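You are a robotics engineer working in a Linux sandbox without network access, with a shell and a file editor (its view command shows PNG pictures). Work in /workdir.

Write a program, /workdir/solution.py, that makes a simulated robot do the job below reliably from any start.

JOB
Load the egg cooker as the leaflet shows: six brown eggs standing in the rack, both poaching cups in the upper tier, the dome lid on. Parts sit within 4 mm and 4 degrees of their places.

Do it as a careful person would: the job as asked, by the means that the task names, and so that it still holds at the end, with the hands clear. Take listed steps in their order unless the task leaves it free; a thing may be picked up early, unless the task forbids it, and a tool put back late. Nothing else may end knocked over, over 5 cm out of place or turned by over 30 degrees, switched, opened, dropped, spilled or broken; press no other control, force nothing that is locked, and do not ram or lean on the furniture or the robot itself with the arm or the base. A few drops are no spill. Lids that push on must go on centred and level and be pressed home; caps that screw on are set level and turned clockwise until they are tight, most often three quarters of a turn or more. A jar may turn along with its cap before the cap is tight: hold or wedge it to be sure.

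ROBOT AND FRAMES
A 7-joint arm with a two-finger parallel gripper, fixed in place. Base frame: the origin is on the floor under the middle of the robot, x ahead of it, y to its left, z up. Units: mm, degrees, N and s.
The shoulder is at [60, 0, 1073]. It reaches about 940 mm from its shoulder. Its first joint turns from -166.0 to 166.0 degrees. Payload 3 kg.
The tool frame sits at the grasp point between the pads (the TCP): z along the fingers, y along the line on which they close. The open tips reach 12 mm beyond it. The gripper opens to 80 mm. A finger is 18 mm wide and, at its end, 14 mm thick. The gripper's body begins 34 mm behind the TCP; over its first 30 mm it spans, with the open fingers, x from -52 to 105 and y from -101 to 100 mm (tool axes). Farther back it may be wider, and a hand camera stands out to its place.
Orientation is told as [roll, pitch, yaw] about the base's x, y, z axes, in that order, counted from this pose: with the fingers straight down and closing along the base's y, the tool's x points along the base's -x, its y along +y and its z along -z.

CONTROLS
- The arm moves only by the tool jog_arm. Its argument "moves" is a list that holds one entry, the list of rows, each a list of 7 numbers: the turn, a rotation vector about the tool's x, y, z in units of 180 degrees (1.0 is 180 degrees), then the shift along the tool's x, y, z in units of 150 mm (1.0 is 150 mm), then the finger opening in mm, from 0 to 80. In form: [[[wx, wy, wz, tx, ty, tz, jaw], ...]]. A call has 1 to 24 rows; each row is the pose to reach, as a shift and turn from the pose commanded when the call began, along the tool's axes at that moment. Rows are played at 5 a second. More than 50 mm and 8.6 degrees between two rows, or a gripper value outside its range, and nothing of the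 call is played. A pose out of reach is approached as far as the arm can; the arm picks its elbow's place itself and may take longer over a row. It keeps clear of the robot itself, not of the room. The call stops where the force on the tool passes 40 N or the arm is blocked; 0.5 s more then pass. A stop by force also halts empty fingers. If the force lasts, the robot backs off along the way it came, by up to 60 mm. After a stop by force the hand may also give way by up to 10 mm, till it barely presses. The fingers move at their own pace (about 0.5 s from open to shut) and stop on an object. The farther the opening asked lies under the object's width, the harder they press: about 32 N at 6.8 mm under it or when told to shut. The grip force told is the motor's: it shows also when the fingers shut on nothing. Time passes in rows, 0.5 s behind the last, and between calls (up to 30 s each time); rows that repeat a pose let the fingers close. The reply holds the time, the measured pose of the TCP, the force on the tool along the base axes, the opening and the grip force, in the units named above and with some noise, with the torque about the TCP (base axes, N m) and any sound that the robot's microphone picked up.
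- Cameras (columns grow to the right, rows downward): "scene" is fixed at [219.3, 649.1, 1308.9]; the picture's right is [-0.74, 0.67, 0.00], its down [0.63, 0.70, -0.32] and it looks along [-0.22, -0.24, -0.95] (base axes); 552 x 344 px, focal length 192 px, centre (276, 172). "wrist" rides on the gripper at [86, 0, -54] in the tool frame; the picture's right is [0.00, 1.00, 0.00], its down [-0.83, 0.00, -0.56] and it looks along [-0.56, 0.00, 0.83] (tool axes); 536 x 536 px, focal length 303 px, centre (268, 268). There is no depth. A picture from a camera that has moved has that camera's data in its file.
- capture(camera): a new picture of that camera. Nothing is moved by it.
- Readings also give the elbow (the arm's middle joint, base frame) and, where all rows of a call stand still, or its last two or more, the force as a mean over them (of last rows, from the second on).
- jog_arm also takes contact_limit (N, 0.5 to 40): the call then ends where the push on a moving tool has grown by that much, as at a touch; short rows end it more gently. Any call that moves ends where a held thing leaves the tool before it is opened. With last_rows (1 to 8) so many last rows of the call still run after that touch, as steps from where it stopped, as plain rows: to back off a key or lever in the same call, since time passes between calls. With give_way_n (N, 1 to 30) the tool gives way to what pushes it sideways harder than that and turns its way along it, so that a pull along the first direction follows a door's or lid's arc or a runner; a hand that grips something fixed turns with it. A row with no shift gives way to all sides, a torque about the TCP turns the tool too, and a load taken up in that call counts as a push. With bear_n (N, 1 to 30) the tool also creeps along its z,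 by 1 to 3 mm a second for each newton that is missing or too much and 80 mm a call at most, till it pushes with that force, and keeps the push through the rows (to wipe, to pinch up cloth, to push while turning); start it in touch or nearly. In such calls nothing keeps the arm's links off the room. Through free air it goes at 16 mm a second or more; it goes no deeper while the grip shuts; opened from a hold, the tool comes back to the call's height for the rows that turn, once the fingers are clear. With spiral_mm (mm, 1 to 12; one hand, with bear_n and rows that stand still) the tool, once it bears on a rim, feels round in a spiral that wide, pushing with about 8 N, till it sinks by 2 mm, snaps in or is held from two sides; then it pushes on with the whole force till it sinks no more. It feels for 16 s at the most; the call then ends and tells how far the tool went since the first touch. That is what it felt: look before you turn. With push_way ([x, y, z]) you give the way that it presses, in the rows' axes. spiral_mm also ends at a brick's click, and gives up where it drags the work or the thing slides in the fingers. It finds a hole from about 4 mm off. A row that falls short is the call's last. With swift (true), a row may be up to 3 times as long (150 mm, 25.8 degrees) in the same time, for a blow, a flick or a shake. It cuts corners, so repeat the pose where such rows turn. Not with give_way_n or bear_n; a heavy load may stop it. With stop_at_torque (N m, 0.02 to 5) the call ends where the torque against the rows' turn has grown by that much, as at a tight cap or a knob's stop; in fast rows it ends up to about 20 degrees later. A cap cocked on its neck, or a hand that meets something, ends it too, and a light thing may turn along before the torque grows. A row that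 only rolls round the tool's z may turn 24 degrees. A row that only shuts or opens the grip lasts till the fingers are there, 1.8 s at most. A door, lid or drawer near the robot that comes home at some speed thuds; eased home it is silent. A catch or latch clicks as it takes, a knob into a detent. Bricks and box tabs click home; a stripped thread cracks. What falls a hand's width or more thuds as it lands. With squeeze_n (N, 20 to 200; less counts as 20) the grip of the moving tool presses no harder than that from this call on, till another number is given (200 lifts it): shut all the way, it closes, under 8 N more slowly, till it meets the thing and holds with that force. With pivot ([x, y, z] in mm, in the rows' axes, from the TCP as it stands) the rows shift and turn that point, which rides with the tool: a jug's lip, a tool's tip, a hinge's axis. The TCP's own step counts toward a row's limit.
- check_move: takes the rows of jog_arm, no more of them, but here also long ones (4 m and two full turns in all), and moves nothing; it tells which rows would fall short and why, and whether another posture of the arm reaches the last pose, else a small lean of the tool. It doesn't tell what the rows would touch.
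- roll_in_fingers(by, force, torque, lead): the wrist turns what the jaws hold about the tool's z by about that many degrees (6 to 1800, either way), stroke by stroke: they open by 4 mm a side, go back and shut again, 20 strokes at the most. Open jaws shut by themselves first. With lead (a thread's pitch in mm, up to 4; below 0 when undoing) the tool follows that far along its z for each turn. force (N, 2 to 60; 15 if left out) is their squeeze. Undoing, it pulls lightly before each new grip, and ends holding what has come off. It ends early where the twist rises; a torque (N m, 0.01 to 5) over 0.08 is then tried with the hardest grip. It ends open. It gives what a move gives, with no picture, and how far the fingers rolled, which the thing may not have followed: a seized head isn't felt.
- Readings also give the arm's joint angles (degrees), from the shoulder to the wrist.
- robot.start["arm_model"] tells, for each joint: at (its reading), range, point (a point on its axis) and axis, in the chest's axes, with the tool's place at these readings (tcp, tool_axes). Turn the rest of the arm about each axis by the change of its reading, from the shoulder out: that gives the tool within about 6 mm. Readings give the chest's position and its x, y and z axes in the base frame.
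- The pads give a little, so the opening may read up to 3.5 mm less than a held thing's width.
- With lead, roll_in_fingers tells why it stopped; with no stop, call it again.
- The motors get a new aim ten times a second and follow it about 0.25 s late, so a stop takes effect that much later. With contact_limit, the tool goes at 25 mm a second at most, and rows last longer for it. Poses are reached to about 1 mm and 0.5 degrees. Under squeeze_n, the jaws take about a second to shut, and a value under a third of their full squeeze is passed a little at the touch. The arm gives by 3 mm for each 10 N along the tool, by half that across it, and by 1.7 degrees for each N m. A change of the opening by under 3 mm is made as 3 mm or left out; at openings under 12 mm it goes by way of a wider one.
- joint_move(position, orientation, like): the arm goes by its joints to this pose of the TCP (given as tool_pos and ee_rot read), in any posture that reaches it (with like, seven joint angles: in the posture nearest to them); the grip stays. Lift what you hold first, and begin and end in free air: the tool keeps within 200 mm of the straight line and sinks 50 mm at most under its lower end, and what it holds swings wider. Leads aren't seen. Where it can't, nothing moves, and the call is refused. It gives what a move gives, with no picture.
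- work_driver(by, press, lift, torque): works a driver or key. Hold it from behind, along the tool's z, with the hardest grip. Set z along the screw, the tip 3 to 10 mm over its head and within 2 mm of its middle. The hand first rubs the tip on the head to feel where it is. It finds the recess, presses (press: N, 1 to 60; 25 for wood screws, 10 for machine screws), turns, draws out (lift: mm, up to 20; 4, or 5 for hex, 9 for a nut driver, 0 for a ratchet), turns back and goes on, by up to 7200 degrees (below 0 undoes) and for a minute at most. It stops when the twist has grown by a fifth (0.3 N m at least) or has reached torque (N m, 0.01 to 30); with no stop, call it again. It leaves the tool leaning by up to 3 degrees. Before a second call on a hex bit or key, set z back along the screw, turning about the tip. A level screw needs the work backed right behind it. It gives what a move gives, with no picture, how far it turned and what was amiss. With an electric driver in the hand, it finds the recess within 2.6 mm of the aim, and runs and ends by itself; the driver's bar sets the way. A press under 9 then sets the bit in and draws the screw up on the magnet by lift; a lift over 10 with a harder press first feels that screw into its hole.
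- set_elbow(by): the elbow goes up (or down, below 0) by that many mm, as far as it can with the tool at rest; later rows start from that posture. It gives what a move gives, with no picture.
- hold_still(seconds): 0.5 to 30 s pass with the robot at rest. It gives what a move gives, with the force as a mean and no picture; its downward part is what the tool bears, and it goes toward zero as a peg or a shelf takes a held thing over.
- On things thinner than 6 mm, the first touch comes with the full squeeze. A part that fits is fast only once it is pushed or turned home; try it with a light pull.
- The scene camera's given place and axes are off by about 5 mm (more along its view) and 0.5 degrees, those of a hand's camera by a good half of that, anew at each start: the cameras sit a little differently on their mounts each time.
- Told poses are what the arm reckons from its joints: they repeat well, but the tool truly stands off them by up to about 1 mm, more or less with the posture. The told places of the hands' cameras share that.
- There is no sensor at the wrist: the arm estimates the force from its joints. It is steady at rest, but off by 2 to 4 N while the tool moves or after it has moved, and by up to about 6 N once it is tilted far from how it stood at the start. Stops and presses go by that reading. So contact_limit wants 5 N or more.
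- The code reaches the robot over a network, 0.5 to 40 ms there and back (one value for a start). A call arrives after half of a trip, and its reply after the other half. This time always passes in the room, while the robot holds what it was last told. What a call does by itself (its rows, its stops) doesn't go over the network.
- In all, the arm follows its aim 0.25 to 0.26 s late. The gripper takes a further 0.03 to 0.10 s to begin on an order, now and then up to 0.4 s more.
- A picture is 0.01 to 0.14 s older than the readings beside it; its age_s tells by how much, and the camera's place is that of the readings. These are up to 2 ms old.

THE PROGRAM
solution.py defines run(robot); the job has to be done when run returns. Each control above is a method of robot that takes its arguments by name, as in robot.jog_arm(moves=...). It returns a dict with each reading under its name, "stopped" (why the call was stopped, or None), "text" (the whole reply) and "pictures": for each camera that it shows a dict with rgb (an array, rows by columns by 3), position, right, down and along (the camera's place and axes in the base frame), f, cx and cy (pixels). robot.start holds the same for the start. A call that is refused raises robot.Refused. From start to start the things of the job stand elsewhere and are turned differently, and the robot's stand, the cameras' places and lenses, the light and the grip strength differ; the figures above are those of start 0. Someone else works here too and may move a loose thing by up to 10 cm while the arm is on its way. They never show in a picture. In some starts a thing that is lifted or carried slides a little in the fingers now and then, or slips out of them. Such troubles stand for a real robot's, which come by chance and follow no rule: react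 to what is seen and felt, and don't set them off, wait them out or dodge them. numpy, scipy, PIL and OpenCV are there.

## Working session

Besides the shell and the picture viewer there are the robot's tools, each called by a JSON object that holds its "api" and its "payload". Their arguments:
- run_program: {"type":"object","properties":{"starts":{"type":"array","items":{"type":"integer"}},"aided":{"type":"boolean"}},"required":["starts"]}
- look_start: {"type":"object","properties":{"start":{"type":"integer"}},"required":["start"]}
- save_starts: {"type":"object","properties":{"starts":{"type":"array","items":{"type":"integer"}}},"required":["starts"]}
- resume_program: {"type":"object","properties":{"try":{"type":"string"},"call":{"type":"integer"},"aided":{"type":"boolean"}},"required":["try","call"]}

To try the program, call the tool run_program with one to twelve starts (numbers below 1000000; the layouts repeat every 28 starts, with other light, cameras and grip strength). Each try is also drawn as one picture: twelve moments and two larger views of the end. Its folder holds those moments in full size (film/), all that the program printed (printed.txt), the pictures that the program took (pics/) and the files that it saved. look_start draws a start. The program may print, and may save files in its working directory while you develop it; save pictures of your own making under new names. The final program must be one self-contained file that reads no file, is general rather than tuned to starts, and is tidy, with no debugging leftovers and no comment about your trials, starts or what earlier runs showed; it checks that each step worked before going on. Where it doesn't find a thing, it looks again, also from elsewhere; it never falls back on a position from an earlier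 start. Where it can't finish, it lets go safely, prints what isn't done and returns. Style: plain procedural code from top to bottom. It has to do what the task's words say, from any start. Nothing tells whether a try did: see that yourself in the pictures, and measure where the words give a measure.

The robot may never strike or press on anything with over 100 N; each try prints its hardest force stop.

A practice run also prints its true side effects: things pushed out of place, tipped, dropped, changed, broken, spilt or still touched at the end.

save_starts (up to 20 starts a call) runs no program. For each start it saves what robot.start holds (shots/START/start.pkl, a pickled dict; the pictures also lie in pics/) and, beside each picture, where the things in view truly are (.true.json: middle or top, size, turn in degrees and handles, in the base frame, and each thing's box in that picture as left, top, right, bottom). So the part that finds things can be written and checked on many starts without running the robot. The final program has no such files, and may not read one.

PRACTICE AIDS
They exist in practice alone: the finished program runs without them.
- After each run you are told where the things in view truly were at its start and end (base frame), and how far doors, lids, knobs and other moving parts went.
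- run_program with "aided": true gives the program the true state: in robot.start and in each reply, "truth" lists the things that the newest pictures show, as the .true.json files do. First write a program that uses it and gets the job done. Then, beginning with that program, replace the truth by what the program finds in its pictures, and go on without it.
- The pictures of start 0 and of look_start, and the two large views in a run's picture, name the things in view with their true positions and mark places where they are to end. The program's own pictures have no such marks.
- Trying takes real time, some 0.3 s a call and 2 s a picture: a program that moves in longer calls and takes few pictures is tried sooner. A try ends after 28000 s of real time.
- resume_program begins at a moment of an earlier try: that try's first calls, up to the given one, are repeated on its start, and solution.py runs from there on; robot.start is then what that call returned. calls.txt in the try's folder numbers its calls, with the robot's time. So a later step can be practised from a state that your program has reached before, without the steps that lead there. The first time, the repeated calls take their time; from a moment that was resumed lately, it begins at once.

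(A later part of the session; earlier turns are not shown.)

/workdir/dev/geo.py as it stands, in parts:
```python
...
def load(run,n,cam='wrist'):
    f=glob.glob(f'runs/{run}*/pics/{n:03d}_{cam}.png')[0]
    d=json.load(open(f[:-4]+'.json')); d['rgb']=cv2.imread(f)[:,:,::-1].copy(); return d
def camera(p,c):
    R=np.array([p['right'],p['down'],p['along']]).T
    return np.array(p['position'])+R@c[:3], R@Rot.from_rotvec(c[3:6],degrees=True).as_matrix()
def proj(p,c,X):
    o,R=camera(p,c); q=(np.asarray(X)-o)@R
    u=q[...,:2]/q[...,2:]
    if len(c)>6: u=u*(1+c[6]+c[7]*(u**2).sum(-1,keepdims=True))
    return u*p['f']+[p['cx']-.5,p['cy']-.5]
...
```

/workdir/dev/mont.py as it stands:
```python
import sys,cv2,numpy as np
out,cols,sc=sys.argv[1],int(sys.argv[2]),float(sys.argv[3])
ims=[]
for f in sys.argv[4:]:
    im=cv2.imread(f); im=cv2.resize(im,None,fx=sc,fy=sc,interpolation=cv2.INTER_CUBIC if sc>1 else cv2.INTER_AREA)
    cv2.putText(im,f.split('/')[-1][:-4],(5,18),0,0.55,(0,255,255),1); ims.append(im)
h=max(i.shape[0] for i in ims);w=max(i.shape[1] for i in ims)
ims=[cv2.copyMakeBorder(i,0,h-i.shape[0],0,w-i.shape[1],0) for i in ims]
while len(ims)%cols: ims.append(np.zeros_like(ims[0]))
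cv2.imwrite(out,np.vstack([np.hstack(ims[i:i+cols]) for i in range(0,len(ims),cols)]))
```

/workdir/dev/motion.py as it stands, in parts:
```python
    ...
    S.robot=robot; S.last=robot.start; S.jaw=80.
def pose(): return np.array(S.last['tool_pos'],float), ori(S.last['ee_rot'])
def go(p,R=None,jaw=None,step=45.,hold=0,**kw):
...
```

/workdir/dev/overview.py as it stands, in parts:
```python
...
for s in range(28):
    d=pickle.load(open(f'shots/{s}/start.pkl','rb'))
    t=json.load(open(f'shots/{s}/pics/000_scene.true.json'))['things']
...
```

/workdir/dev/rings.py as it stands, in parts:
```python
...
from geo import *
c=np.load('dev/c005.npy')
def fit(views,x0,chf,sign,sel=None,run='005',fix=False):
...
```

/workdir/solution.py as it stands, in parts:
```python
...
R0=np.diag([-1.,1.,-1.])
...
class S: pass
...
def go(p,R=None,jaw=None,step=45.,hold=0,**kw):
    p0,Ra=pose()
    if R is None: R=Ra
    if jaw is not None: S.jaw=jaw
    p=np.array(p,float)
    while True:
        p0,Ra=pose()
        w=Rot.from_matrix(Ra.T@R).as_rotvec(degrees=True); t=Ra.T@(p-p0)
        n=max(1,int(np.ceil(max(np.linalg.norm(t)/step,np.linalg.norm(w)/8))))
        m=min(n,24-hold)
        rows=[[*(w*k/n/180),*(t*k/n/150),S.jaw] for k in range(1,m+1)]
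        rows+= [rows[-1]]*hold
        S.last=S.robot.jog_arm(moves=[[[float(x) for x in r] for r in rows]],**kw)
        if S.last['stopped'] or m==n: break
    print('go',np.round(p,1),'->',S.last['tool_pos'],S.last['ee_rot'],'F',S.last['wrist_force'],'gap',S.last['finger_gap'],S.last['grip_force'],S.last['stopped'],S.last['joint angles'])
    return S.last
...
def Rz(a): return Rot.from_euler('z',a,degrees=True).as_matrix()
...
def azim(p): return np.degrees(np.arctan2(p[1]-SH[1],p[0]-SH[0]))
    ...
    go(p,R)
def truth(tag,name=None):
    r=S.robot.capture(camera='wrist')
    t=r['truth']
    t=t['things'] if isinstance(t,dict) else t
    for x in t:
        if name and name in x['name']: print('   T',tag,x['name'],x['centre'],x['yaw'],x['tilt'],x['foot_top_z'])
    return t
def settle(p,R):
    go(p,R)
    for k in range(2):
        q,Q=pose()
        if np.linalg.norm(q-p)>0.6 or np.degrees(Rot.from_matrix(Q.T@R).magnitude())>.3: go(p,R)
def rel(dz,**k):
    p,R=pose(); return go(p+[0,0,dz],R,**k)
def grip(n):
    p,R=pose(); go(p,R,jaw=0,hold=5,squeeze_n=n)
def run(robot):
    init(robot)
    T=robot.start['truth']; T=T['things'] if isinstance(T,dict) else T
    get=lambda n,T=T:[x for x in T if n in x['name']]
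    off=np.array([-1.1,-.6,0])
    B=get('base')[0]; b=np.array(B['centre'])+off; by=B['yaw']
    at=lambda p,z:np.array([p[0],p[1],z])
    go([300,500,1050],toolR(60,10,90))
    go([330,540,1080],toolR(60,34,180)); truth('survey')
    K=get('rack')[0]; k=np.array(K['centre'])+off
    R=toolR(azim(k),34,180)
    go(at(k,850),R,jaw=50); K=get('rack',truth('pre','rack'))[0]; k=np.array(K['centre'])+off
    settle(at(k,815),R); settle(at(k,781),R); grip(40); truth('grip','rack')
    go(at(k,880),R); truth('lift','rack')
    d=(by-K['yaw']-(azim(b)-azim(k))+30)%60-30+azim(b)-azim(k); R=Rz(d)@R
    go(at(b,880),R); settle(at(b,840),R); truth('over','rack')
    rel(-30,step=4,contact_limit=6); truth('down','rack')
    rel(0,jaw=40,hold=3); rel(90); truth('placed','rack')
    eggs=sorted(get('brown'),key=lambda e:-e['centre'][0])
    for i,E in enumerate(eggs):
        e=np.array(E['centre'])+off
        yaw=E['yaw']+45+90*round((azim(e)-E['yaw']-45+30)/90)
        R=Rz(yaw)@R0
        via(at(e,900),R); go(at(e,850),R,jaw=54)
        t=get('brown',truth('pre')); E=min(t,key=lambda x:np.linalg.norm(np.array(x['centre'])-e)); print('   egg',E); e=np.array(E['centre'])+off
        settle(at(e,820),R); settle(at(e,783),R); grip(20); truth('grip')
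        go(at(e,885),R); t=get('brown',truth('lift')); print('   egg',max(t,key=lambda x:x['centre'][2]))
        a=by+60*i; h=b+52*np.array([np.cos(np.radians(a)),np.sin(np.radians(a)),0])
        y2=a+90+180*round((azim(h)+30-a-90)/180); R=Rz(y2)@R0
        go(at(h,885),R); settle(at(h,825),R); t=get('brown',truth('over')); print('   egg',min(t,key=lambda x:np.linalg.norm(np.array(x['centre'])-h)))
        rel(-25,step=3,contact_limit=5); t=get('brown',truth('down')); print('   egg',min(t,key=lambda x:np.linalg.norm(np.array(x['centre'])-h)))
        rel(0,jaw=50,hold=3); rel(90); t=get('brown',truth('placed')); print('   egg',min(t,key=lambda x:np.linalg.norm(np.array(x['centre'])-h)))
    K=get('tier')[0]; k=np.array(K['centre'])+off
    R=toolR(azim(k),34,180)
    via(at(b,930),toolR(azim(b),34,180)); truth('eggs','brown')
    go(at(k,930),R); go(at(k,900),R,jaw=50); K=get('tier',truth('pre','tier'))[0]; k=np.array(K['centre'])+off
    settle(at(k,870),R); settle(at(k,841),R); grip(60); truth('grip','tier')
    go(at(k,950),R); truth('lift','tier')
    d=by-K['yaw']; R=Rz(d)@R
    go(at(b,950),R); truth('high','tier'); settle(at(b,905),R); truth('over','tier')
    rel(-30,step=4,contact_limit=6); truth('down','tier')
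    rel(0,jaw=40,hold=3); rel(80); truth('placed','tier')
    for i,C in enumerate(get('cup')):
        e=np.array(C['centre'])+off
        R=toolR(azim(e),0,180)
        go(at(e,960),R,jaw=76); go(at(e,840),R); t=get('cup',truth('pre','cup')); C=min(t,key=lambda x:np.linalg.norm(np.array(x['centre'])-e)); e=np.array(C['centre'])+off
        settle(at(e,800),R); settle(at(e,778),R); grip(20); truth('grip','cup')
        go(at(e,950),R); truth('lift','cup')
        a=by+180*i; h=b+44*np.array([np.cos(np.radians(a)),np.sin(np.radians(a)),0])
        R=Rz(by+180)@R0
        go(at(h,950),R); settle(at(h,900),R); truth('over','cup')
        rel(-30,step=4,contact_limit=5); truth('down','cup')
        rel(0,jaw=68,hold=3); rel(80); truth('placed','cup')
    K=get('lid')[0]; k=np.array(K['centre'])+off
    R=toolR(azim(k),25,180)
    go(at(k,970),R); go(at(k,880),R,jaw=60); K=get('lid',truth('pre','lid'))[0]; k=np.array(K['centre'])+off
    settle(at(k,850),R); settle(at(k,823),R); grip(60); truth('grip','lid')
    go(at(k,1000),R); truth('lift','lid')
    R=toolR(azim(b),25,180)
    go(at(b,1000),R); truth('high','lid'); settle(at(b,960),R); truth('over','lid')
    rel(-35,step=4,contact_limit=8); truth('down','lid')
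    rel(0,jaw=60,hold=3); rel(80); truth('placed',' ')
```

{"api": "run_program", "payload": {"starts": [0], "aided": true}}

```text
start 0: the program ran to its end; ended at 228 s after 240 calls; force stops 0; side effects: none; picture: runs/006_start0/film.png
truly, at the start (base frame, mm): egg cooker base middle [404.0, 612.0, 770.0], turned -44.0 degrees; egg rack middle [274.0, 855.0, 773.0], turned -28.0 degrees; brown egg middle [85.0, 726.0, 783.0], turned -41.0 degrees; brown egg middle [132.0, 686.0, 783.0], turned -41.0 degrees; brown egg middle [180.0, 646.0, 783.0], turned -41.0 degrees; brown egg middle [124.0, 773.0, 783.0], turned -41.0 degrees; brown egg middle [172.0, 733.0, 783.0], turned -41.0 degrees; brown egg middle [219.0, 694.0, 783.0], turned -41.0 degrees; upper tier middle [497.0, 385.0, 801.0], turned -27.0 degrees; poaching cup middle [588.0, 252.0, 762.0], turned -47.0 degrees; poaching cup middle [661.0, 320.0, 762.0], turned -47.0 degrees; dome lid middle [648.0, 528.0, 789.0], turned -47.0 degrees; pink egg holder middle [152.0, 710.0, 756.0], turned -40.0 degrees
truly, at the end (base frame, mm): egg cooker base middle [398.0, 609.0, 770.0], turned -44.0 degrees; egg rack middle [399.0, 610.0, 809.0], turned -44.0 degrees; brown egg middle [447.0, 625.0, 807.0], turned -27.0 degrees; brown egg middle [413.0, 660.0, 807.0], turned 38.0 degrees; upper tier middle [401.0, 610.0, 849.0], turned -43.0 degrees; poaching cup middle [433.0, 580.0, 865.0], turned -116.0 degrees; poaching cup middle [369.0, 640.0, 862.0], turned -120.0 degrees; dome lid middle [404.0, 613.0, 909.0], turned -28.0 degrees; grey cutting board middle [216.0, 786.0, 744.0], turned -40.0 degrees; pink egg holder middle [146.0, 708.0, 756.0], turned -40.0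 degrees; black cutting board middle [611.0, 417.0, 744.0], turned -47.0 degrees; egg cooker leaflet middle [683.0, 862.0, 873.0], turned -42.0 degrees
 32.2 None [45.9, 36.1, -4.9, 85.5, 4.3, 34.0, -182.4]
   T lift dome lid [648.0, 528.0, 965.0] -47.0 0 [923.0, 1007.0]
go [ 402.9  611.4 1000. ] -> [403.8, 612.5, 1002.5] [-0.1, 25.1, -119.7] F [-0.6, 0.7, -1.9] gap 31.0 32.2 None [58.4, 20.8, 2.4, 109.7, -2.1, 24.4, -178.1]
   T high dome lid [404.0, 614.0, 969.0] -28.0 0 [927.0, 1010.0]
go [402.9 611.4 960. ] -> [402.2, 612.0, 959.7] [-0.1, 25.1, -119.2] F [0.2, 0.9, -1.8] gap 31.0 31.8 None [59.9, 24.5, 0.9, 111.1, -0.5, 19.4, -179.7]
go [402.9 611.4 960. ] -> [403.0, 611.3, 960.5] [-0.1, 25.1, -119.2] F [-0.8, 0.6, -1.6] gap 31.0 32.1 None [59.7, 24.4, 1.0, 111.1, -0.5, 19.4, -179.9]
   T over dome lid [404.0, 613.0, 927.0] -28.0 0 [885.0, 968.0]
go [403.  611.3 925.5] -> [402.6, 611.8, 944.1] [0.3, 25.0, -118.9] F [-2.0, 0.8, -0.3] gap 31.0 32.2 stopped in row 7: the force on the tool changed by as much as was asked; the commanded pose now lies on the row's line, as far along as the tool got [59.7, 26.0, 1.1, 111.3, -1.6, 17.7, -179.2]
   T down dome lid [403.0, 613.0, 911.0] -28.0 0 [869.0, 952.0]
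go [402.6 611.8 944.1] -> [402.6, 610.6, 943.9] [0.2, 25.0, -118.9] F [-0.8, 1.5, 0.0] gap 59.9 0.0 None [59.5, 25.9, 1.2, 111.5, -1.5, 17.5, -179.2]
go [ 402.6  610.6 1023.9] -> [402.6, 610.4, 1023.6] [0.3, 25.0, -118.9] F [-0.1, 0.8, -0.6] gap 59.9 0.0 None [57.9, 18.7, 2.9, 109.4, -2.0, 27.0, -179.0]
   T placed egg cooker base [398.0, 609.0, 770.0] -44.0 0 [740.0, 800.0]
   T placed egg rack [399.0, 610.0, 809.0] -44.0 0 [784.0, 835.0]
   T placed brown egg [383.0, 560.0, 807.0] 31.0 26 [769.0, 844.0]
   T placed brown egg [363.0, 646.0, 807.0] -90.0 15 [772.0, 841.0]
   T placed brown egg [447.0, 625.0, 807.0] -27.0 16 [773.0, 841.0]
   T placed brown egg [349.0, 597.0, 807.0] -34.0 11 [774.0, 840.0]
   T placed brown egg [413.0, 660.0, 807.0] 38.0 13 [774.0, 840.0]
   T placed brown egg [434.0, 570.0, 806.0] -54.0 41 [765.0, 846.0]
   T placed upper tier [401.0, 610.0, 849.0] -43.0 4 [787.0, 910.0]
   T placed poaching cup [433.0, 580.0, 865.0] -116.0 4 [847.0, 882.0]
   T placed poaching cup [369.0, 640.0, 862.0] -120.0 4 [845.0, 880.0]
   T placed dome lid [404.0, 613.0, 909.0] -28.0 1 [867.0, 951.0]
   T placed grey cutting board [216.0, 786.0, 744.0] -40.0 0 [740.0, 748.0]
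   T placed pink egg holder [146.0, 708.0, 756.0] -40.0 0 [748.0, 764.0]
   T placed black cutting board [611.0, 417.0, 744.0] -47.0 0 [740.0, 748.0]
   T placed egg cooker leaflet [683.0, 862.0, 873.0] -42.0 0 [740.0, 1005.0]
```

```bash
cd /workdir; cat > dev/short.py <<'E'
import sys,re,ast
for l in open(sys.argv[1]):
    l=l.rstrip()
    if l.startswith('   egg'):
        d=ast.literal_eval(l[7:]); print('  egg',d['centre'],d['yaw'],d['tilt'],end=' |')
    elif l.startswith('go'):
        l=re.sub(r'\[[^\[]*\]$','',l); l=l.replace('the force on the tool changed by as much as was asked; the commanded pose now lies on the row\'s line, as far along as the tool got','')
        if 'None' not in l or ' 0.0 None' not in l and len(sys.argv)>2: print('\n',l.split('->')[1],end='')
    else: print('\n',l,end='')
E
python3 dev/short.py runs/006_start0/printed.txt | head -90; grep -m3 -A2 -B2 "T grip" runs/006_start0/printed.txt | cut -c1-140; grep "gap [34]" runs/006_start0/printed.txt | sed -n 8,20p | cut -c1-130
```

```text
    T pre egg rack [274.0, 855.0, 773.0] -28.0 0 [748.0, 799.0]
    T grip egg rack [273.0, 855.0, 774.0] -28.0 0 [748.0, 799.0]
    T lift egg rack [273.0, 855.0, 869.0] -28.0 0 [843.0, 895.0]
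    T over egg rack [403.0, 612.0, 831.0] -44.0 0 [805.0, 857.0]
  [403.7, 611.9, 818.2] [0.0, 34.2, -120.1] F [0.2, 0.6, 0.0] gap 11.3 32.2 stopped in row 8:  
    T down egg rack [404.0, 612.0, 810.0] -44.0 0 [784.0, 835.0]
    T placed egg rack [404.0, 612.0, 809.0] -44.0 0 [784.0, 835.0]  egg [219.0, 694.0, 783.0] -41.0 2 |  egg [218.0, 693.0, 884.0] -40.0 3 |  egg [441.0, 575.0, 826.0] -88.0 2 |
  [440.2, 575.7, 806.6] [-0.3, -0.3, 45.9] F [-0.1, 0.6, 1.4] gap 39.8 17.8 stopped in row 9:    egg [440.0, 575.0, 807.0] -88.0 2 |  egg [443.0, 568.0, 806.0] -62.0 39 |  egg [178.0, 646.0, 783.0] -41.0 2 |  egg [177.0, 645.0, 886.0] -41.0 2 |  egg [453.0, 626.0, 826.0] -29.0 2 |
  [453.3, 626.4, 811.5] [-0.1, 0.0, 106.0] F [0.5, 0.2, 1.0] gap 39.6 18.7 stopped in row 8:    egg [453.0, 627.0, 811.0] -29.0 2 |  egg [455.0, 621.0, 807.0] -27.0 6 |  egg [170.0, 733.0, 783.0] -41.0 2 |  egg [169.0, 733.0, 885.0] -42.0 2 |  egg [414.0, 662.0, 825.0] 31.0 2 |
  [415.8, 662.2, 810.4] [-0.3, 0.2, 165.9] F [0.4, 0.9, 0.9] gap 39.8 17.5 stopped in row 7:    egg [415.0, 662.0, 811.0] 31.0 2 |  egg [419.0, 659.0, 807.0] 36.0 10 |  egg [129.0, 685.0, 783.0] -41.0 2 |  egg [127.0, 685.0, 884.0] -42.0 2 |  egg [366.0, 648.0, 824.0] -89.0 2 |
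  [365.1, 647.7, 809.3] [-0.4, 0.2, 46.0] F [0.7, 0.3, -0.1] gap 39.6 18.6 stopped in row 8:    egg [366.0, 649.0, 809.0] -89.0 2 |  egg [369.0, 646.0, 807.0] -94.0 12 |  egg [121.0, 773.0, 783.0] -42.0 2 |  egg [119.0, 773.0, 883.0] -42.0 3 |  egg [353.0, 597.0, 825.0] -30.0 2 |
  [353.5, 597.3, 807.5] [0.1, -0.1, 106.2] F [0.0, 0.4, 0.8] gap 39.6 18.1 stopped in row 9:    egg [353.0, 597.0, 807.0] -30.0 2 |  egg [348.0, 593.0, 807.0] -34.0 11 |  egg [80.0, 724.0, 783.0] -41.0 2 |  egg [79.0, 724.0, 885.0] -42.0 2 |  egg [389.0, 561.0, 824.0] 31.0 2 |
  [390.3, 560.9, 817.4] [0.0, 0.0, 166.1] F [0.2, 0.9, 0.9] gap 39.8 17.8 stopped in row 4:    egg [389.0, 561.0, 818.0] 31.0 2 |  egg [383.0, 560.0, 807.0] 31.0 26 |
    T eggs brown egg [383.0, 560.0, 807.0] 31.0 26 [769.0, 844.0]
    T eggs brown egg [363.0, 646.0, 807.0] -91.0 14 [773.0, 841.0]
    T eggs brown egg [447.0, 625.0, 807.0] -27.0 16 [773.0, 841.0]
    T eggs brown egg [349.0, 597.0, 807.0] -34.0 11 [774.0, 840.0]
    T eggs brown egg [413.0, 660.0, 807.0] 38.0 13 [774.0, 840.0]
    T eggs brown egg [434.0, 570.0, 806.0] -54.0 41 [765.0, 846.0]
    T pre upper tier [497.0, 385.0, 801.0] -27.0 0 [748.0, 855.0]
    T grip upper tier [497.0, 385.0, 802.0] -27.0 0 [748.0, 855.0]
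    T lift upper tier [497.0, 384.0, 911.0] -26.0 0 [857.0, 965.0]
    T high upper tier [404.0, 613.0, 910.0] -43.0 0 [856.0, 964.0]
    T over upper tier [404.0, 612.0, 865.0] -43.0 0 [811.0, 919.0]
  [402.5, 612.4, 893.0] [0.1, 34.3, -155.6] F [-1.6, -0.4, -1.9] gap 11.7 31.7 stopped in row 6:  
    T down upper tier [404.0, 612.0, 853.0] -43.0 1 [798.0, 908.0]
    T placed upper tier [401.0, 610.0, 849.0] -43.0 5 [786.0, 911.0]
    T pre poaching cup [588.0, 252.0, 762.0] -47.0 0 [748.0, 777.0]
    T pre poaching cup [661.0, 320.0, 762.0] -47.0 0 [748.0, 777.0]
    T grip poaching cup [588.0, 252.0, 762.0] -47.0 0 [748.0, 777.0]
    T grip poaching cup [661.0, 320.0, 762.0] -47.0 0 [748.0, 777.0]
    T lift poaching cup [588.0, 251.0, 935.0] -47.0 0 [920.0, 950.0]
    T lift poaching cup [661.0, 320.0, 762.0] -47.0 0 [748.0, 777.0]
    T over poaching cup [435.0, 580.0, 884.0] -116.0 1 [869.0, 899.0]
    T over poaching cup [661.0, 320.0, 762.0] -47.0 0 [748.0, 777.0]
  [434.5, 581.1, 888.0] [-0.1, -0.2, 136.1] F [0.1, 1.3, 0.1] gap 57.2 17.1 stopped in row 5:  
    T down poaching cup [435.0, 580.0, 872.0] -116.0 1 [858.0, 887.0]
    T down poaching cup [661.0, 320.0, 762.0] -47.0 0 [748.0, 777.0]
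    T placed poaching cup [433.0, 580.0, 865.0] -116.0 4 [847.0, 882.0]
    T placed poaching cup [661.0, 320.0, 762.0] -47.0 0 [748.0, 777.0]
    T pre poaching cup [433.0, 580.0, 865.0] -116.0 4 [847.0, 882.0]
    T pre poaching cup [661.0, 320.0, 762.0] -47.0 0 [748.0, 777.0]
    T grip poaching cup [433.0, 580.0, 865.0] -116.0 4 [847.0, 882.0]
    T grip poaching cup [661.0, 320.0, 763.0] -48.0 0 [748.0, 777.0]
    T lift poaching cup [433.0, 580.0, 865.0] -116.0 4 [847.0, 882.0]
    T lift poaching cup [662.0, 320.0, 935.0] -47.0 0 [921.0, 950.0]
    T over poaching cup [433.0, 580.0, 865.0] -116.0 4 [847.0, 882.0]
    T over poaching cup [372.0, 641.0, 885.0] -120.0 1 [870.0, 900.0]
  [370.2, 642.3, 887.6] [-0.2, -0.1, 136.0] F [-0.9, 0.7, 1.6] gap 56.9 18.1 stopped in row 5:  
    T down poaching cup [433.0, 580.0, 865.0] -116.0 4 [847.0, 882.0]
    T down poaching cup [372.0, 641.0, 873.0] -119.0 1 [858.0, 887.0]
    T placed poaching cup [433.0, 580.0, 865.0] -116.0 4 [847.0, 882.0]
    T placed poaching cup [369.0, 640.0, 862.0] -120.0 4 [845.0, 880.0]
    T pre dome lid [648.0, 528.0, 789.0] -47.0 0 [748.0, 830.0]
    T grip dome lid [648.0, 527.0, 789.0] -47.0 0 [748.0, 830.0]
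    T lift dome lid [648.0, 528.0, 965.0] -47.0 0 [923.0, 1007.0]
    T high dome lid [404.0, 614.0, 969.0] -28.0 0 [927.0, 1010.0]
    T over dome lid [404.0, 613.0, 927.0] -28.0 0 [885.0, 968.0]
  [402.6, 611.8, 944.1] [0.3, 25.0, -118.9] F [-2.0, 0.8, -0.3] gap 31.0 32.2 stopped in row 7:  
    T down dome lid [403.0, 613.0, 911.0] -28.0 0 [869.0, 952.0]
    T placed egg cooker base [398.0, 609.0, 770.0] -44.0 0 [740.0, 800.0]
    T placed egg rack [399.0, 610.0, 809.0] -44.0 0 [784.0, 835.0]
    T placed brown egg [383.0, 560.0, 807.0] 31.0 26 [769.0, 844.0]
    T placed brown egg [363.0, 646.0, 807.0] -90.0 15 [772.0, 841.0]
    T placed brown egg [447.0, 625.0, 807.0] -27.0 16 [773.0, 841.0]
    T placed brown egg [349.0, 597.0, 807.0] -34.0 11 [774.0, 840.0]
    T placed brown egg [413.0, 660.0, 807.0] 38.0 13 [774.0, 840.0]
    T placed brown egg [434.0, 570.0, 806.0] -54.0 41 [765.0, 846.0]
    T placed upper tier [401.0, 610.0, 849.0] -43.0 4 [787.0, 910.0]
    T placed poaching cup [433.0, 580.0, 865.0] -116.0 4 [847.0, 882.0]
    T placed poaching cup [369.0, 640.0, 862.0] -120.0 4 [845.0, 880.0]
    T placed dome lid [404.0, 613.0, 909.0] -28.0 1 [867.0, 951.0]
    T placed grey cutting board [216.0, 786.0, 744.0] -40.0 0 [740.0, 748.0]
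    T placed pink egg holder [146.0, 708.0, 756.0] -40.0 0 [748.0, 764.0]
    T placed black cutting board [611.0, 417.0, 744.0] -47.0 0 [740.0, 748.0]
    T placed egg cooker leaflet [683.0, 862.0, 873.0] -42.0 0 [740.0, 1005.0]go [272.9 854.4 781. ] -> [272.7, 854.5, 780.7] [0.0, 34.0, -103.9] F [-0.2, 1.0, 0.2] gap 50.0 0.0 None [72.7, 80.7, 6.8, 42.6, -11.0, 23.2
go [272.7 854.5 780.7] -> [272.6, 854.8, 782.1] [0.0, 34.2, -103.9] F [1.8, 1.9, 3.4] gap 11.3 32.5 None [72.7, 80.5, 6.8, 42.7, -11.0, 23.0
   T grip egg rack [273.0, 855.0, 774.0] -28.0 0 [748.0, 799.0]
go [272.9 854.4 880. ] -> [273.0, 854.7, 877.6] [0.0, 33.8, -103.9] F [-0.2, 0.2, -1.4] gap 11.3 31.6 None [72.2, 65.5, 6.2, 55.8, -9.5, 25.
   T lift egg rack [273.0, 855.0, 869.0] -28.0 0 [843.0, 895.0]
--
go [495.9 384.4 841. ] -> [495.9, 384.7, 841.5] [-0.2, 33.9, -138.9] F [-0.5, 0.6, -1.0] gap 49.7 0.1 None [48.2, 27.7, -9.8, 137.9, -14.5, 
go [495.9 384.7 841.5] -> [495.9, 384.7, 841.4] [-0.1, 33.9, -138.9] F [-1.2, 0.2, -1.2] gap 11.7 31.6 None [48.4, 27.7, -10.0, 137.9, -14.3
   T grip upper tier [497.0, 385.0, 802.0] -27.0 0 [748.0, 855.0]
go [495.9 384.4 950. ] -> [496.2, 382.9, 950.8] [0.1, 33.9, -138.5] F [-0.8, -0.9, -1.5] gap 11.7 32.3 None [36.7, 9.9, 2.1, 141.1, -13.6, -
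   T lift upper tier [497.0, 384.0, 911.0] -26.0 0 [857.0, 965.0]
--
go [586.9 251.4 778. ] -> [587.1, 251.9, 778.0] [0.1, -0.1, -154.5] F [0.4, 1.0, -0.6] gap 75.8 0.0 None [43.2, 35.9, -16.5, 117.6, 19.7, 29
go [587.1 251.9 778. ] -> [587.1, 251.7, 778.1] [0.0, 0.3, -154.5] F [1.1, 1.2, 0.0] gap 57.2 17.7 None [42.9, 35.7, -16.3, 117.9, 19.9, 28.
   T grip poaching cup [588.0, 252.0, 762.0] -47.0 0 [748.0, 777.0]
   T grip poaching cup [661.0, 320.0, 762.0] -47.0 0 [748.0, 777.0]
go [586.9 251.4 950. ] -> [587.3, 250.8, 950.6] [-0.2, 0.0, -154.6] F [-0.4, 1.3, 0.0] gap 57.2 17.6 None [47.8, 15.7, -23.2, 118.3, 8.6, 47
go [440.3 575.3 825. ] -> [440.3, 575.2, 824.9] [-0.1, 0.1, 45.7] F [0.9, 0.9, 0.1] gap 39.8 17.3 None [82.7, 48.2, -31.3, 91.7, 3
go [440.3 575.3 825. ] -> [440.3, 575.2, 824.8] [0.5, 0.2, 46.2] F [0.6, 0.8, 0.6] gap 39.8 17.1 None [82.3, 48.1, -30.9, 91.7, 31
go [440.3 575.3 825. ] -> [440.6, 575.1, 825.1] [-0.4, -0.3, 45.8] F [0.7, 0.8, 0.4] gap 39.8 17.2 None [82.9, 48.2, -31.4, 92.0, 
go [440.6 575.1 800.1] -> [440.2, 575.7, 806.6] [-0.3, -0.3, 45.9] F [-0.1, 0.6, 1.4] gap 39.8 17.8 stopped in row 9: the force on
go [440.2 575.7 806.6] -> [440.3, 576.1, 807.0] [0.7, -0.4, 45.8] F [1.6, 2.2, 1.2] gap 46.6 0.1 None [82.5, 50.1, -30.9, 91.5, 33
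go [440.3 576.1 897. ] -> [439.1, 575.9, 896.4] [-0.4, -0.3, 45.9] F [-0.2, 1.2, -0.2] gap 49.7 0.0 None [85.1, 41.4, -34.5, 92.6,
go [178.9 645.4 900. ] -> [178.5, 646.4, 900.6] [-0.1, -0.1, 94.1] F [-0.6, 2.1, 0.4] gap 49.7 0.0 None [102.2, 32.8, -25.4, 101.9
go [177.1 645.4 782.8] -> [177.1, 645.3, 782.8] [0.0, 0.4, 93.6] F [0.1, 0.4, 0.5] gap 39.8 18.1 None [98.6, 45.1, -20.3, 100.1, 2
go [176.9 645.4 885. ] -> [176.7, 644.3, 885.5] [0.0, -0.1, 94.1] F [-0.6, 0.5, -0.2] gap 39.8 18.6 None [101.6, 33.8, -24.3, 102.
go [452.9 625.7 885. ] -> [453.8, 627.4, 884.3] [0.2, 0.0, 106.1] F [-0.2, 0.6, -0.1] gap 39.8 18.3 None [74.4, 49.2, -23.3, 75.8,
go [452.9 625.7 825. ] -> [452.7, 624.9, 824.9] [-0.1, 0.0, 106.0] F [0.6, 1.3, -0.1] gap 39.8 18.3 None [73.3, 53.7, -21.2, 76.7,
go [452.9 625.7 825. ] -> [453.0, 626.0, 823.9] [-0.1, 0.0, 106.0] F [0.0, -0.2, -0.7] gap 39.8 18.8 None [73.2, 54.0, -21.1, 76.3
go [452.9 625.7 825. ] -> [453.1, 626.2, 825.4] [-0.1, 0.0, 106.0] F [0.3, -0.2, -0.4] gap 39.8 18.4 None [73.2, 53.8, -21.2, 76.3
```

```bash
cd /workdir; ls runs/006_start0/pics/*wrist.png | tr '\n' ' ' | sed 's/runs\/006_start0\/pics\///g; s/_wrist.png//g';  python3 dev/mont.py dev/m.png 4 0.8 $(ls runs/006_start0/pics/*wrist.png | sed -n '2,3p;5,6p;8,19p'); grep -A1 "stopped in row" runs/006_start0/printed.txt | head -0; grep -A3 "stopped in row" runs/006_start0/printed.txt | grep "gap [45]" | cut -c1-130
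```

```text
000 004 006 015 017 023 025 029 034 038 041 046 049 052 056 065 067 073 075 078 082 086 089 095 097 100 104 113 115 121 123 127 130 138 140 146 148 152 155 164 166 172 174 177 180 183 189 192 194 196 198 202 205 212 214 218 220 224 227 234 236 240 242 246 249 258 260 262 265 267 270 go [403.7 611.9 818.2] -> [402.9, 611.2, 818.3] [0.0, 34.3, -120.1] F [0.2, 1.0, -0.5] gap 40.3 0.0 None [61.3, 42.2, -2.7, 112.3,
go [402.9 611.2 908.3] -> [402.6, 611.7, 908.4] [0.0, 34.3, -120.1] F [-0.3, -0.8, 0.8] gap 40.3 0.0 None [57.6, 30.4, 1.4, 115.7,
go [440.2 575.7 806.6] -> [440.3, 576.1, 807.0] [0.7, -0.4, 45.8] F [1.6, 2.2, 1.2] gap 46.6 0.1 None [82.5, 50.1, -30.9, 91.5, 33
go [440.3 576.1 897. ] -> [439.1, 575.9, 896.4] [-0.4, -0.3, 45.9] F [-0.2, 1.2, -0.2] gap 49.7 0.0 None [85.1, 41.4, -34.5, 92.6,
go [453.3 626.4 811.5] -> [454.1, 626.3, 812.6] [0.3, -0.1, 106.0] F [3.8, 2.8, 2.1] gap 49.0 0.2 None [72.4, 55.3, -20.3, 75.3, 2
go [454.1 626.3 902.6] -> [452.5, 625.2, 900.8] [0.1, 0.0, 106.0] F [1.3, 1.7, -0.3] gap 49.7 0.0 None [73.1, 46.7, -21.2, 76.8, 1
go [415.8 662.2 810.4] -> [416.2, 661.6, 811.6] [-0.2, 0.1, 166.0] F [-0.7, -1.4, 2.8] gap 48.1 0.1 None [68.5, 55.9, -9.7, 71.7, 
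go [416.2 661.6 901.6] -> [414.9, 661.0, 899.9] [-0.2, 0.1, 165.9] F [0.1, 0.4, -1.2] gap 49.7 0.1 None [68.3, 47.5, -9.4, 72.8, 7
go [365.1 647.7 809.3] -> [366.2, 647.5, 811.0] [-0.4, 0.1, 46.0] F [2.6, -0.1, 3.2] gap 47.9 0.0 None [86.7, 53.2, -28.2, 83.1, 2
go [366.2 647.5 901. ] -> [365.3, 646.5, 899.2] [-0.4, 0.1, 46.0] F [0.2, 1.6, 0.0] gap 49.7 0.1 None [87.9, 44.6, -30.1, 84.3, 24
go [353.5 597.3 807.5] -> [353.6, 597.5, 807.9] [-0.7, -0.1, 106.2] F [2.4, 2.8, 0.6] gap 46.6 0.1 None [81.1, 42.7, -18.8, 99.5, 
go [353.6 597.5 897.9] -> [353.3, 596.9, 897.3] [0.1, 0.0, 106.3] F [-0.1, 1.4, 0.4] gap 49.7 0.0 None [81.7, 33.5, -20.2, 99.8, 1
go [390.3 560.9 817.4] -> [390.4, 560.5, 818.8] [-0.3, 0.0, 166.1] F [-0.8, -0.6, 3.3] gap 49.3 0.0 None [67.9, 37.9, -9.0, 103.8,
go [390.4 560.5 908.8] -> [389.9, 561.6, 907.5] [0.0, 0.0, 166.1] F [0.2, 1.4, -0.4] gap 49.7 0.0 None [67.9, 28.8, -9.2, 103.6, 6
go [434.9 580.6 869.8] -> [434.5, 581.1, 888.0] [-0.1, -0.2, 136.1] F [0.1, 1.3, 0.1] gap 57.2 17.1 stopped in row 5: the force on
go [371.  642.3 869.7] -> [370.2, 642.3, 887.6] [-0.2, -0.1, 136.0] F [-0.9, 0.7, 1.6] gap 56.9 18.1 stopped in row 5: the force o
go [402.6 611.8 944.1] -> [402.6, 610.6, 943.9] [0.2, 25.0, -118.9] F [-0.8, 1.5, 0.0] gap 59.9 0.0 None [59.5, 25.9, 1.2, 111.5, 
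go [ 402.6  610.6 1023.9] -> [402.6, 610.4, 1023.6] [0.3, 25.0, -118.9] F [-0.1, 0.8, -0.6] gap 59.9 0.0 None [57.9, 18.7, 2.9, 10
```

View /workdir/dev/m.png

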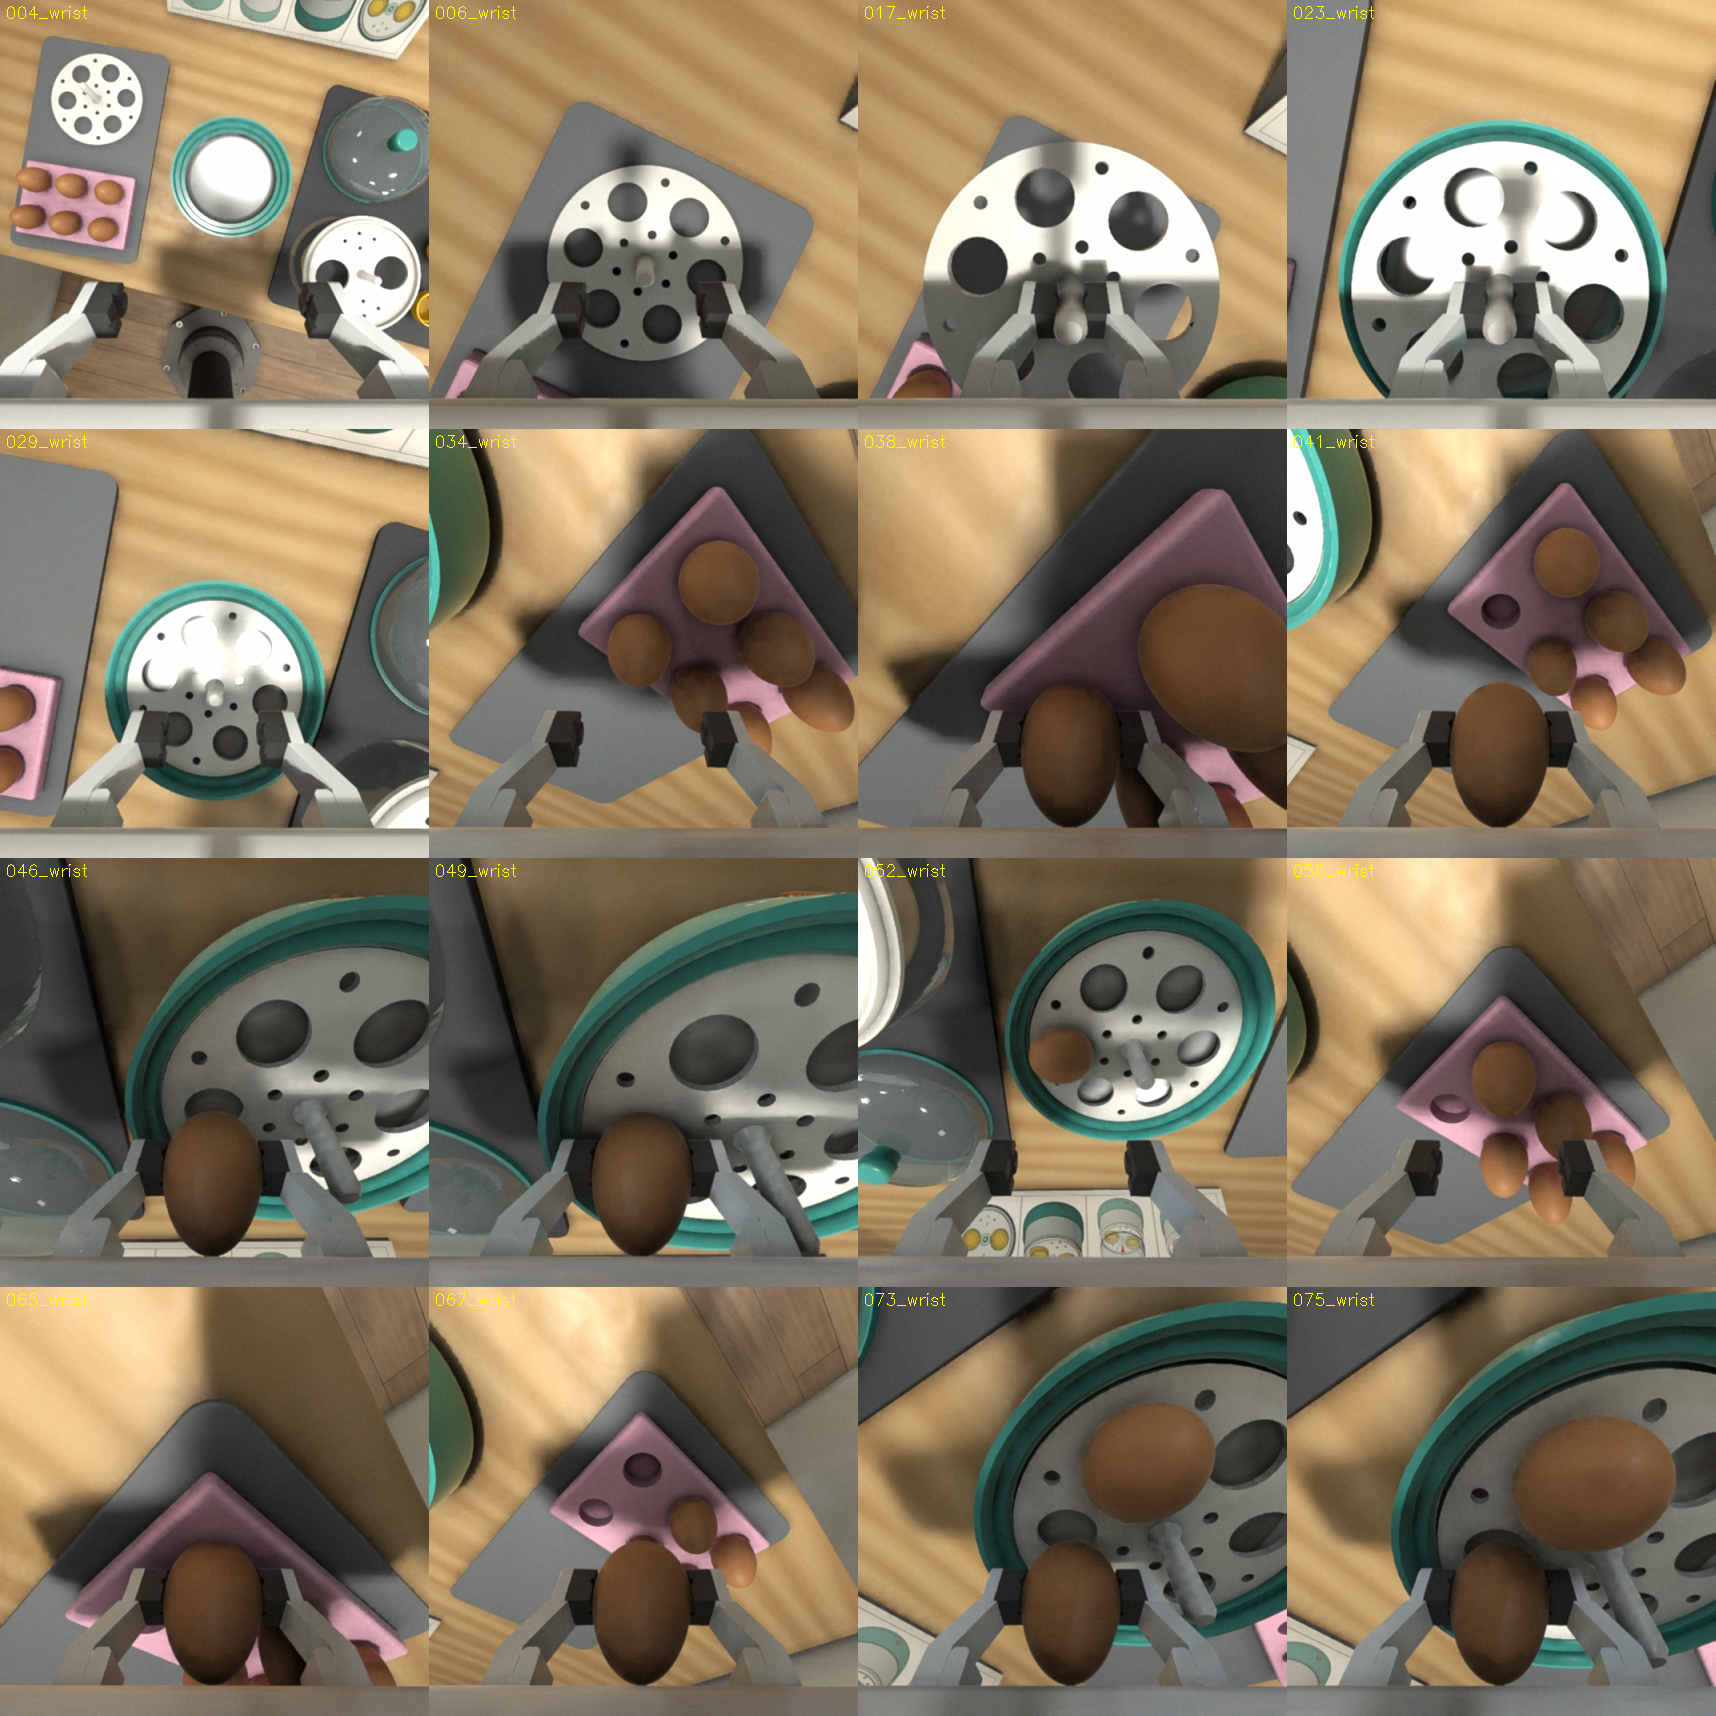

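```bash
cd /workdir; cat > dev/fing.py <<'E'
import sys; sys.path.insert(0,'dev')
from geo import *
c=np.load('dev/c005.npy')
s0=json.load(open('shots/0/pics/000_wrist.json'))
import pickle
for s in (0,1,2,3):
    d=pickle.load(open(f'shots/{s}/start.pkl','rb')); p=d['pictures']['wrist']
    R=Rot.from_euler('xyz',d['ee_rot'],degrees=True).as_matrix()@np.diag([-1,1,-1.])
    print(R.T@(p['position']-np.array(d['tool_pos'])),R.T@p['along'])
def toolcam(p):
    q=dict(p); q.update(position=[87.1,-0.4,-54.5],right=[0,1,0],down=[-.8273,0,-.5617],along=[-.5617,0,.8273]); return q
def plane(p,x,s=.125):
    y,z=np.meshgrid(np.arange(-70,70,s),np.arange(-40,35,s)); u=proj(toolcam(p),c,np.dstack([np.full_like(y,x),y,z])).astype('f4')
    im=cv2.remap(p['rgb'][:,:,::-1],u[...,0],u[...,1],cv2.INTER_CUBIC); im=(255*(im/255.)**.6).astype('u1')
    for k in range(-70,70,10): cv2.line(im,(int((k+70)/s),0),(int((k+70)/s),999),(0,0,255),1); cv2.putText(im,str(k),(int((k+70)/s),12),0,.4,(0,255,255))
    for k in range(-40,35,10): cv2.line(im,(0,int((k+40)/s)),(1999,int((k+40)/s)),(0,0,255),1); cv2.putText(im,str(k),(0,int((k+40)/s)),0,.4,(0,255,255))
    return im
cv2.imwrite('dev/m.png',np.vstack([plane(load('005',79),9),plane(load('006',41),0)]))
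a=load('005',79)['rgb'][330:500,130:260,::-1]; b=load('005',17)['rgb'][330:500,60:190,::-1]
cv2.imwrite('dev/m2.png',np.hstack([(255*(cv2.resize(x,None,fx=4,fy=4,interpolation=cv2.INTER_CUBIC)/255.)**.5).astype('u1') for x in (a,b)]))
E
python3 dev/fing.py
```

```text
[ 87.2  -0.4 -54.5] [-5.617e-01  5.000e-04  8.273e-01]
[ 85.9          1.10505231 -54.40201154] [-0.5618      0.00104391  0.82729944]
[ 85.80126558   0.65024961 -54.6       ] [-0.56219932  0.00088122  0.8269    ]
[ 86.99446444   0.59433118 -54.04729343] [-0.56284358  0.00185727  0.82662341]
```

View /workdir/dev/m.png

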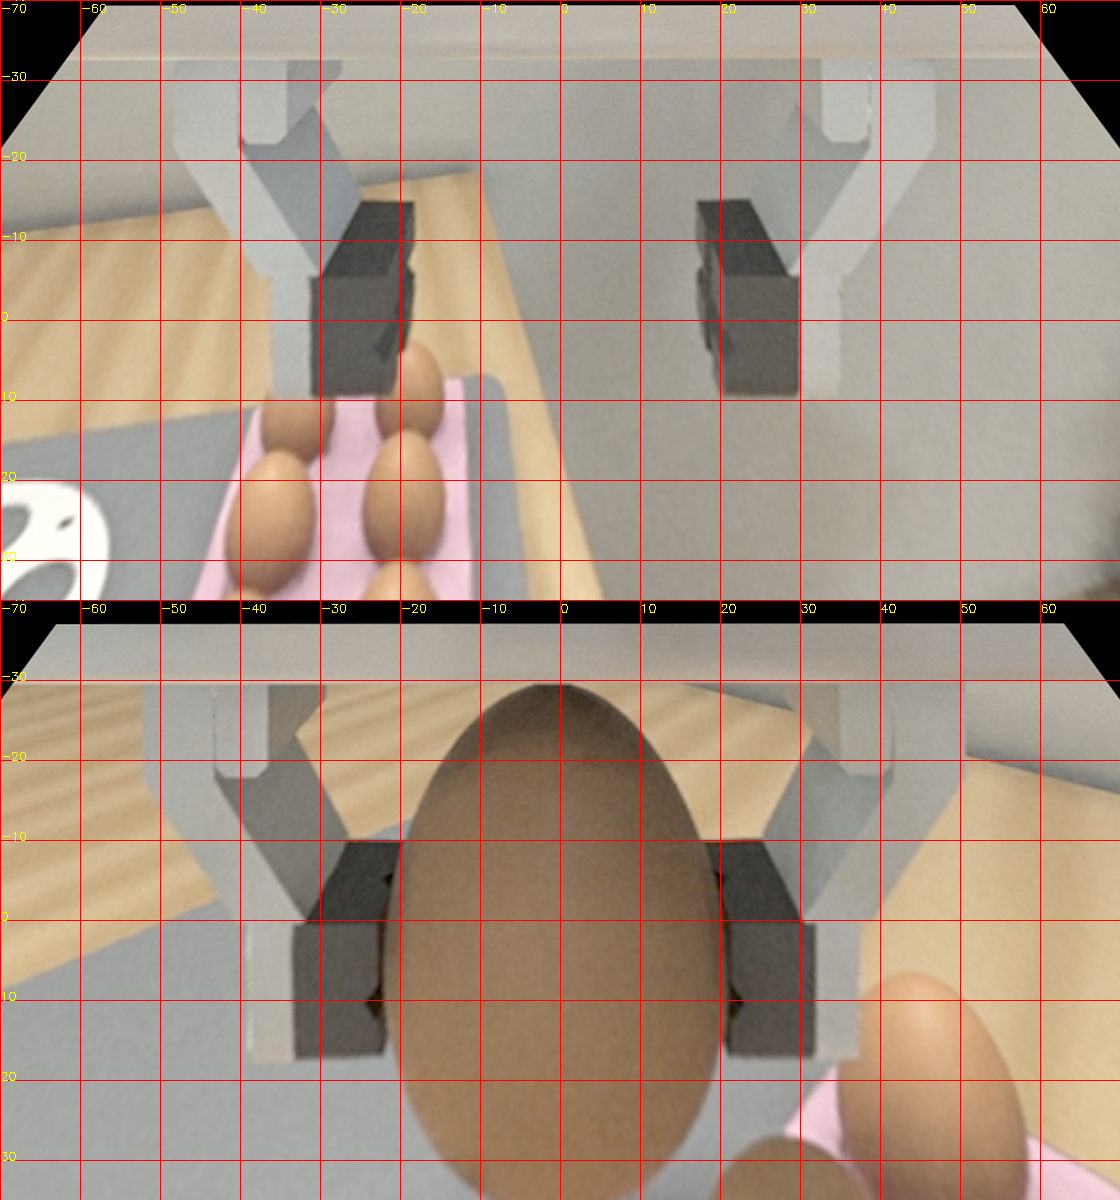

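View /workdir/dev/m2.png

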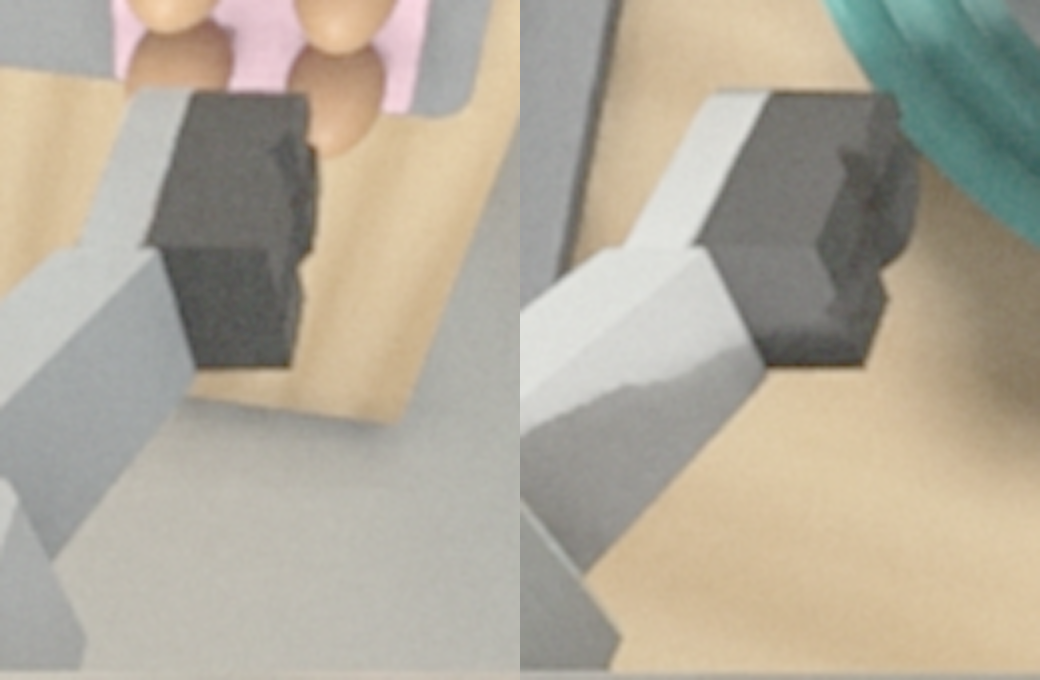

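```bash
cd /workdir; python3 - <<'E'
s=open('solution.py').read()
s=s.replace("off=np.array([-1.1,-.6,0])","off=np.array([0,0,0.])")
s=s.replace("""settle(at(e,820),R); settle(at(e,783),R); grip(20); truth('grip')""","""settle(at(e,820),R); settle(at(e,784 if i<5 else 788.5),R); grip(20)""")
s=s.replace("y2=a+90+180*round((azim(h)+30-a-90)/180); R=Rz(y2)@R0","y2=a+90-(55 if i<5 else 21.5); y2+=180*round((azim(h)+30-y2)/180); R=Rz(y2)@R0")
s=s.replace("rel(0,jaw=50,hold=3); rel(90)","rel(0,jaw=48 if i<5 else 46,hold=3); rel(15,step=4); rel(75)")
s=s.replace("; truth('grip','rack')","").replace("; truth('grip','tier')","").replace("; truth('grip','cup')","").replace("; truth('grip','lid')","")
s=s.replace("print('go',np.round(p,1)","S.last['stopped'] and 0; print('go',S.last['time_s'],np.round(p,1)")
s=s.replace("    for x in t:\n        if name","""    for x in t:
        old=[y for y in KNOWN if y['name']==x['name']]
        d=min([np.linalg.norm(np.array(y['centre'])-x['centre']) for y in old]+[1e4])
        if d>3:
            KNOWN.append(x)
            if d<1e4 and np.linalg.norm(np.array(x['centre'][:2])-r['tool_pos'][:2])>12: print('   MOVED',r['time_s'],tag,x['name'],x['centre'],x['yaw'],x['tilt'],round(d))
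        if name""")
s=s.replace("def truth(","KNOWN=[]\ndef truth(")
s=s.replace("    get=lambda","    KNOWN[:]=T\n    get=lambda")
open('solution.py','w').write(s)
E
```

```text
(no output)
```

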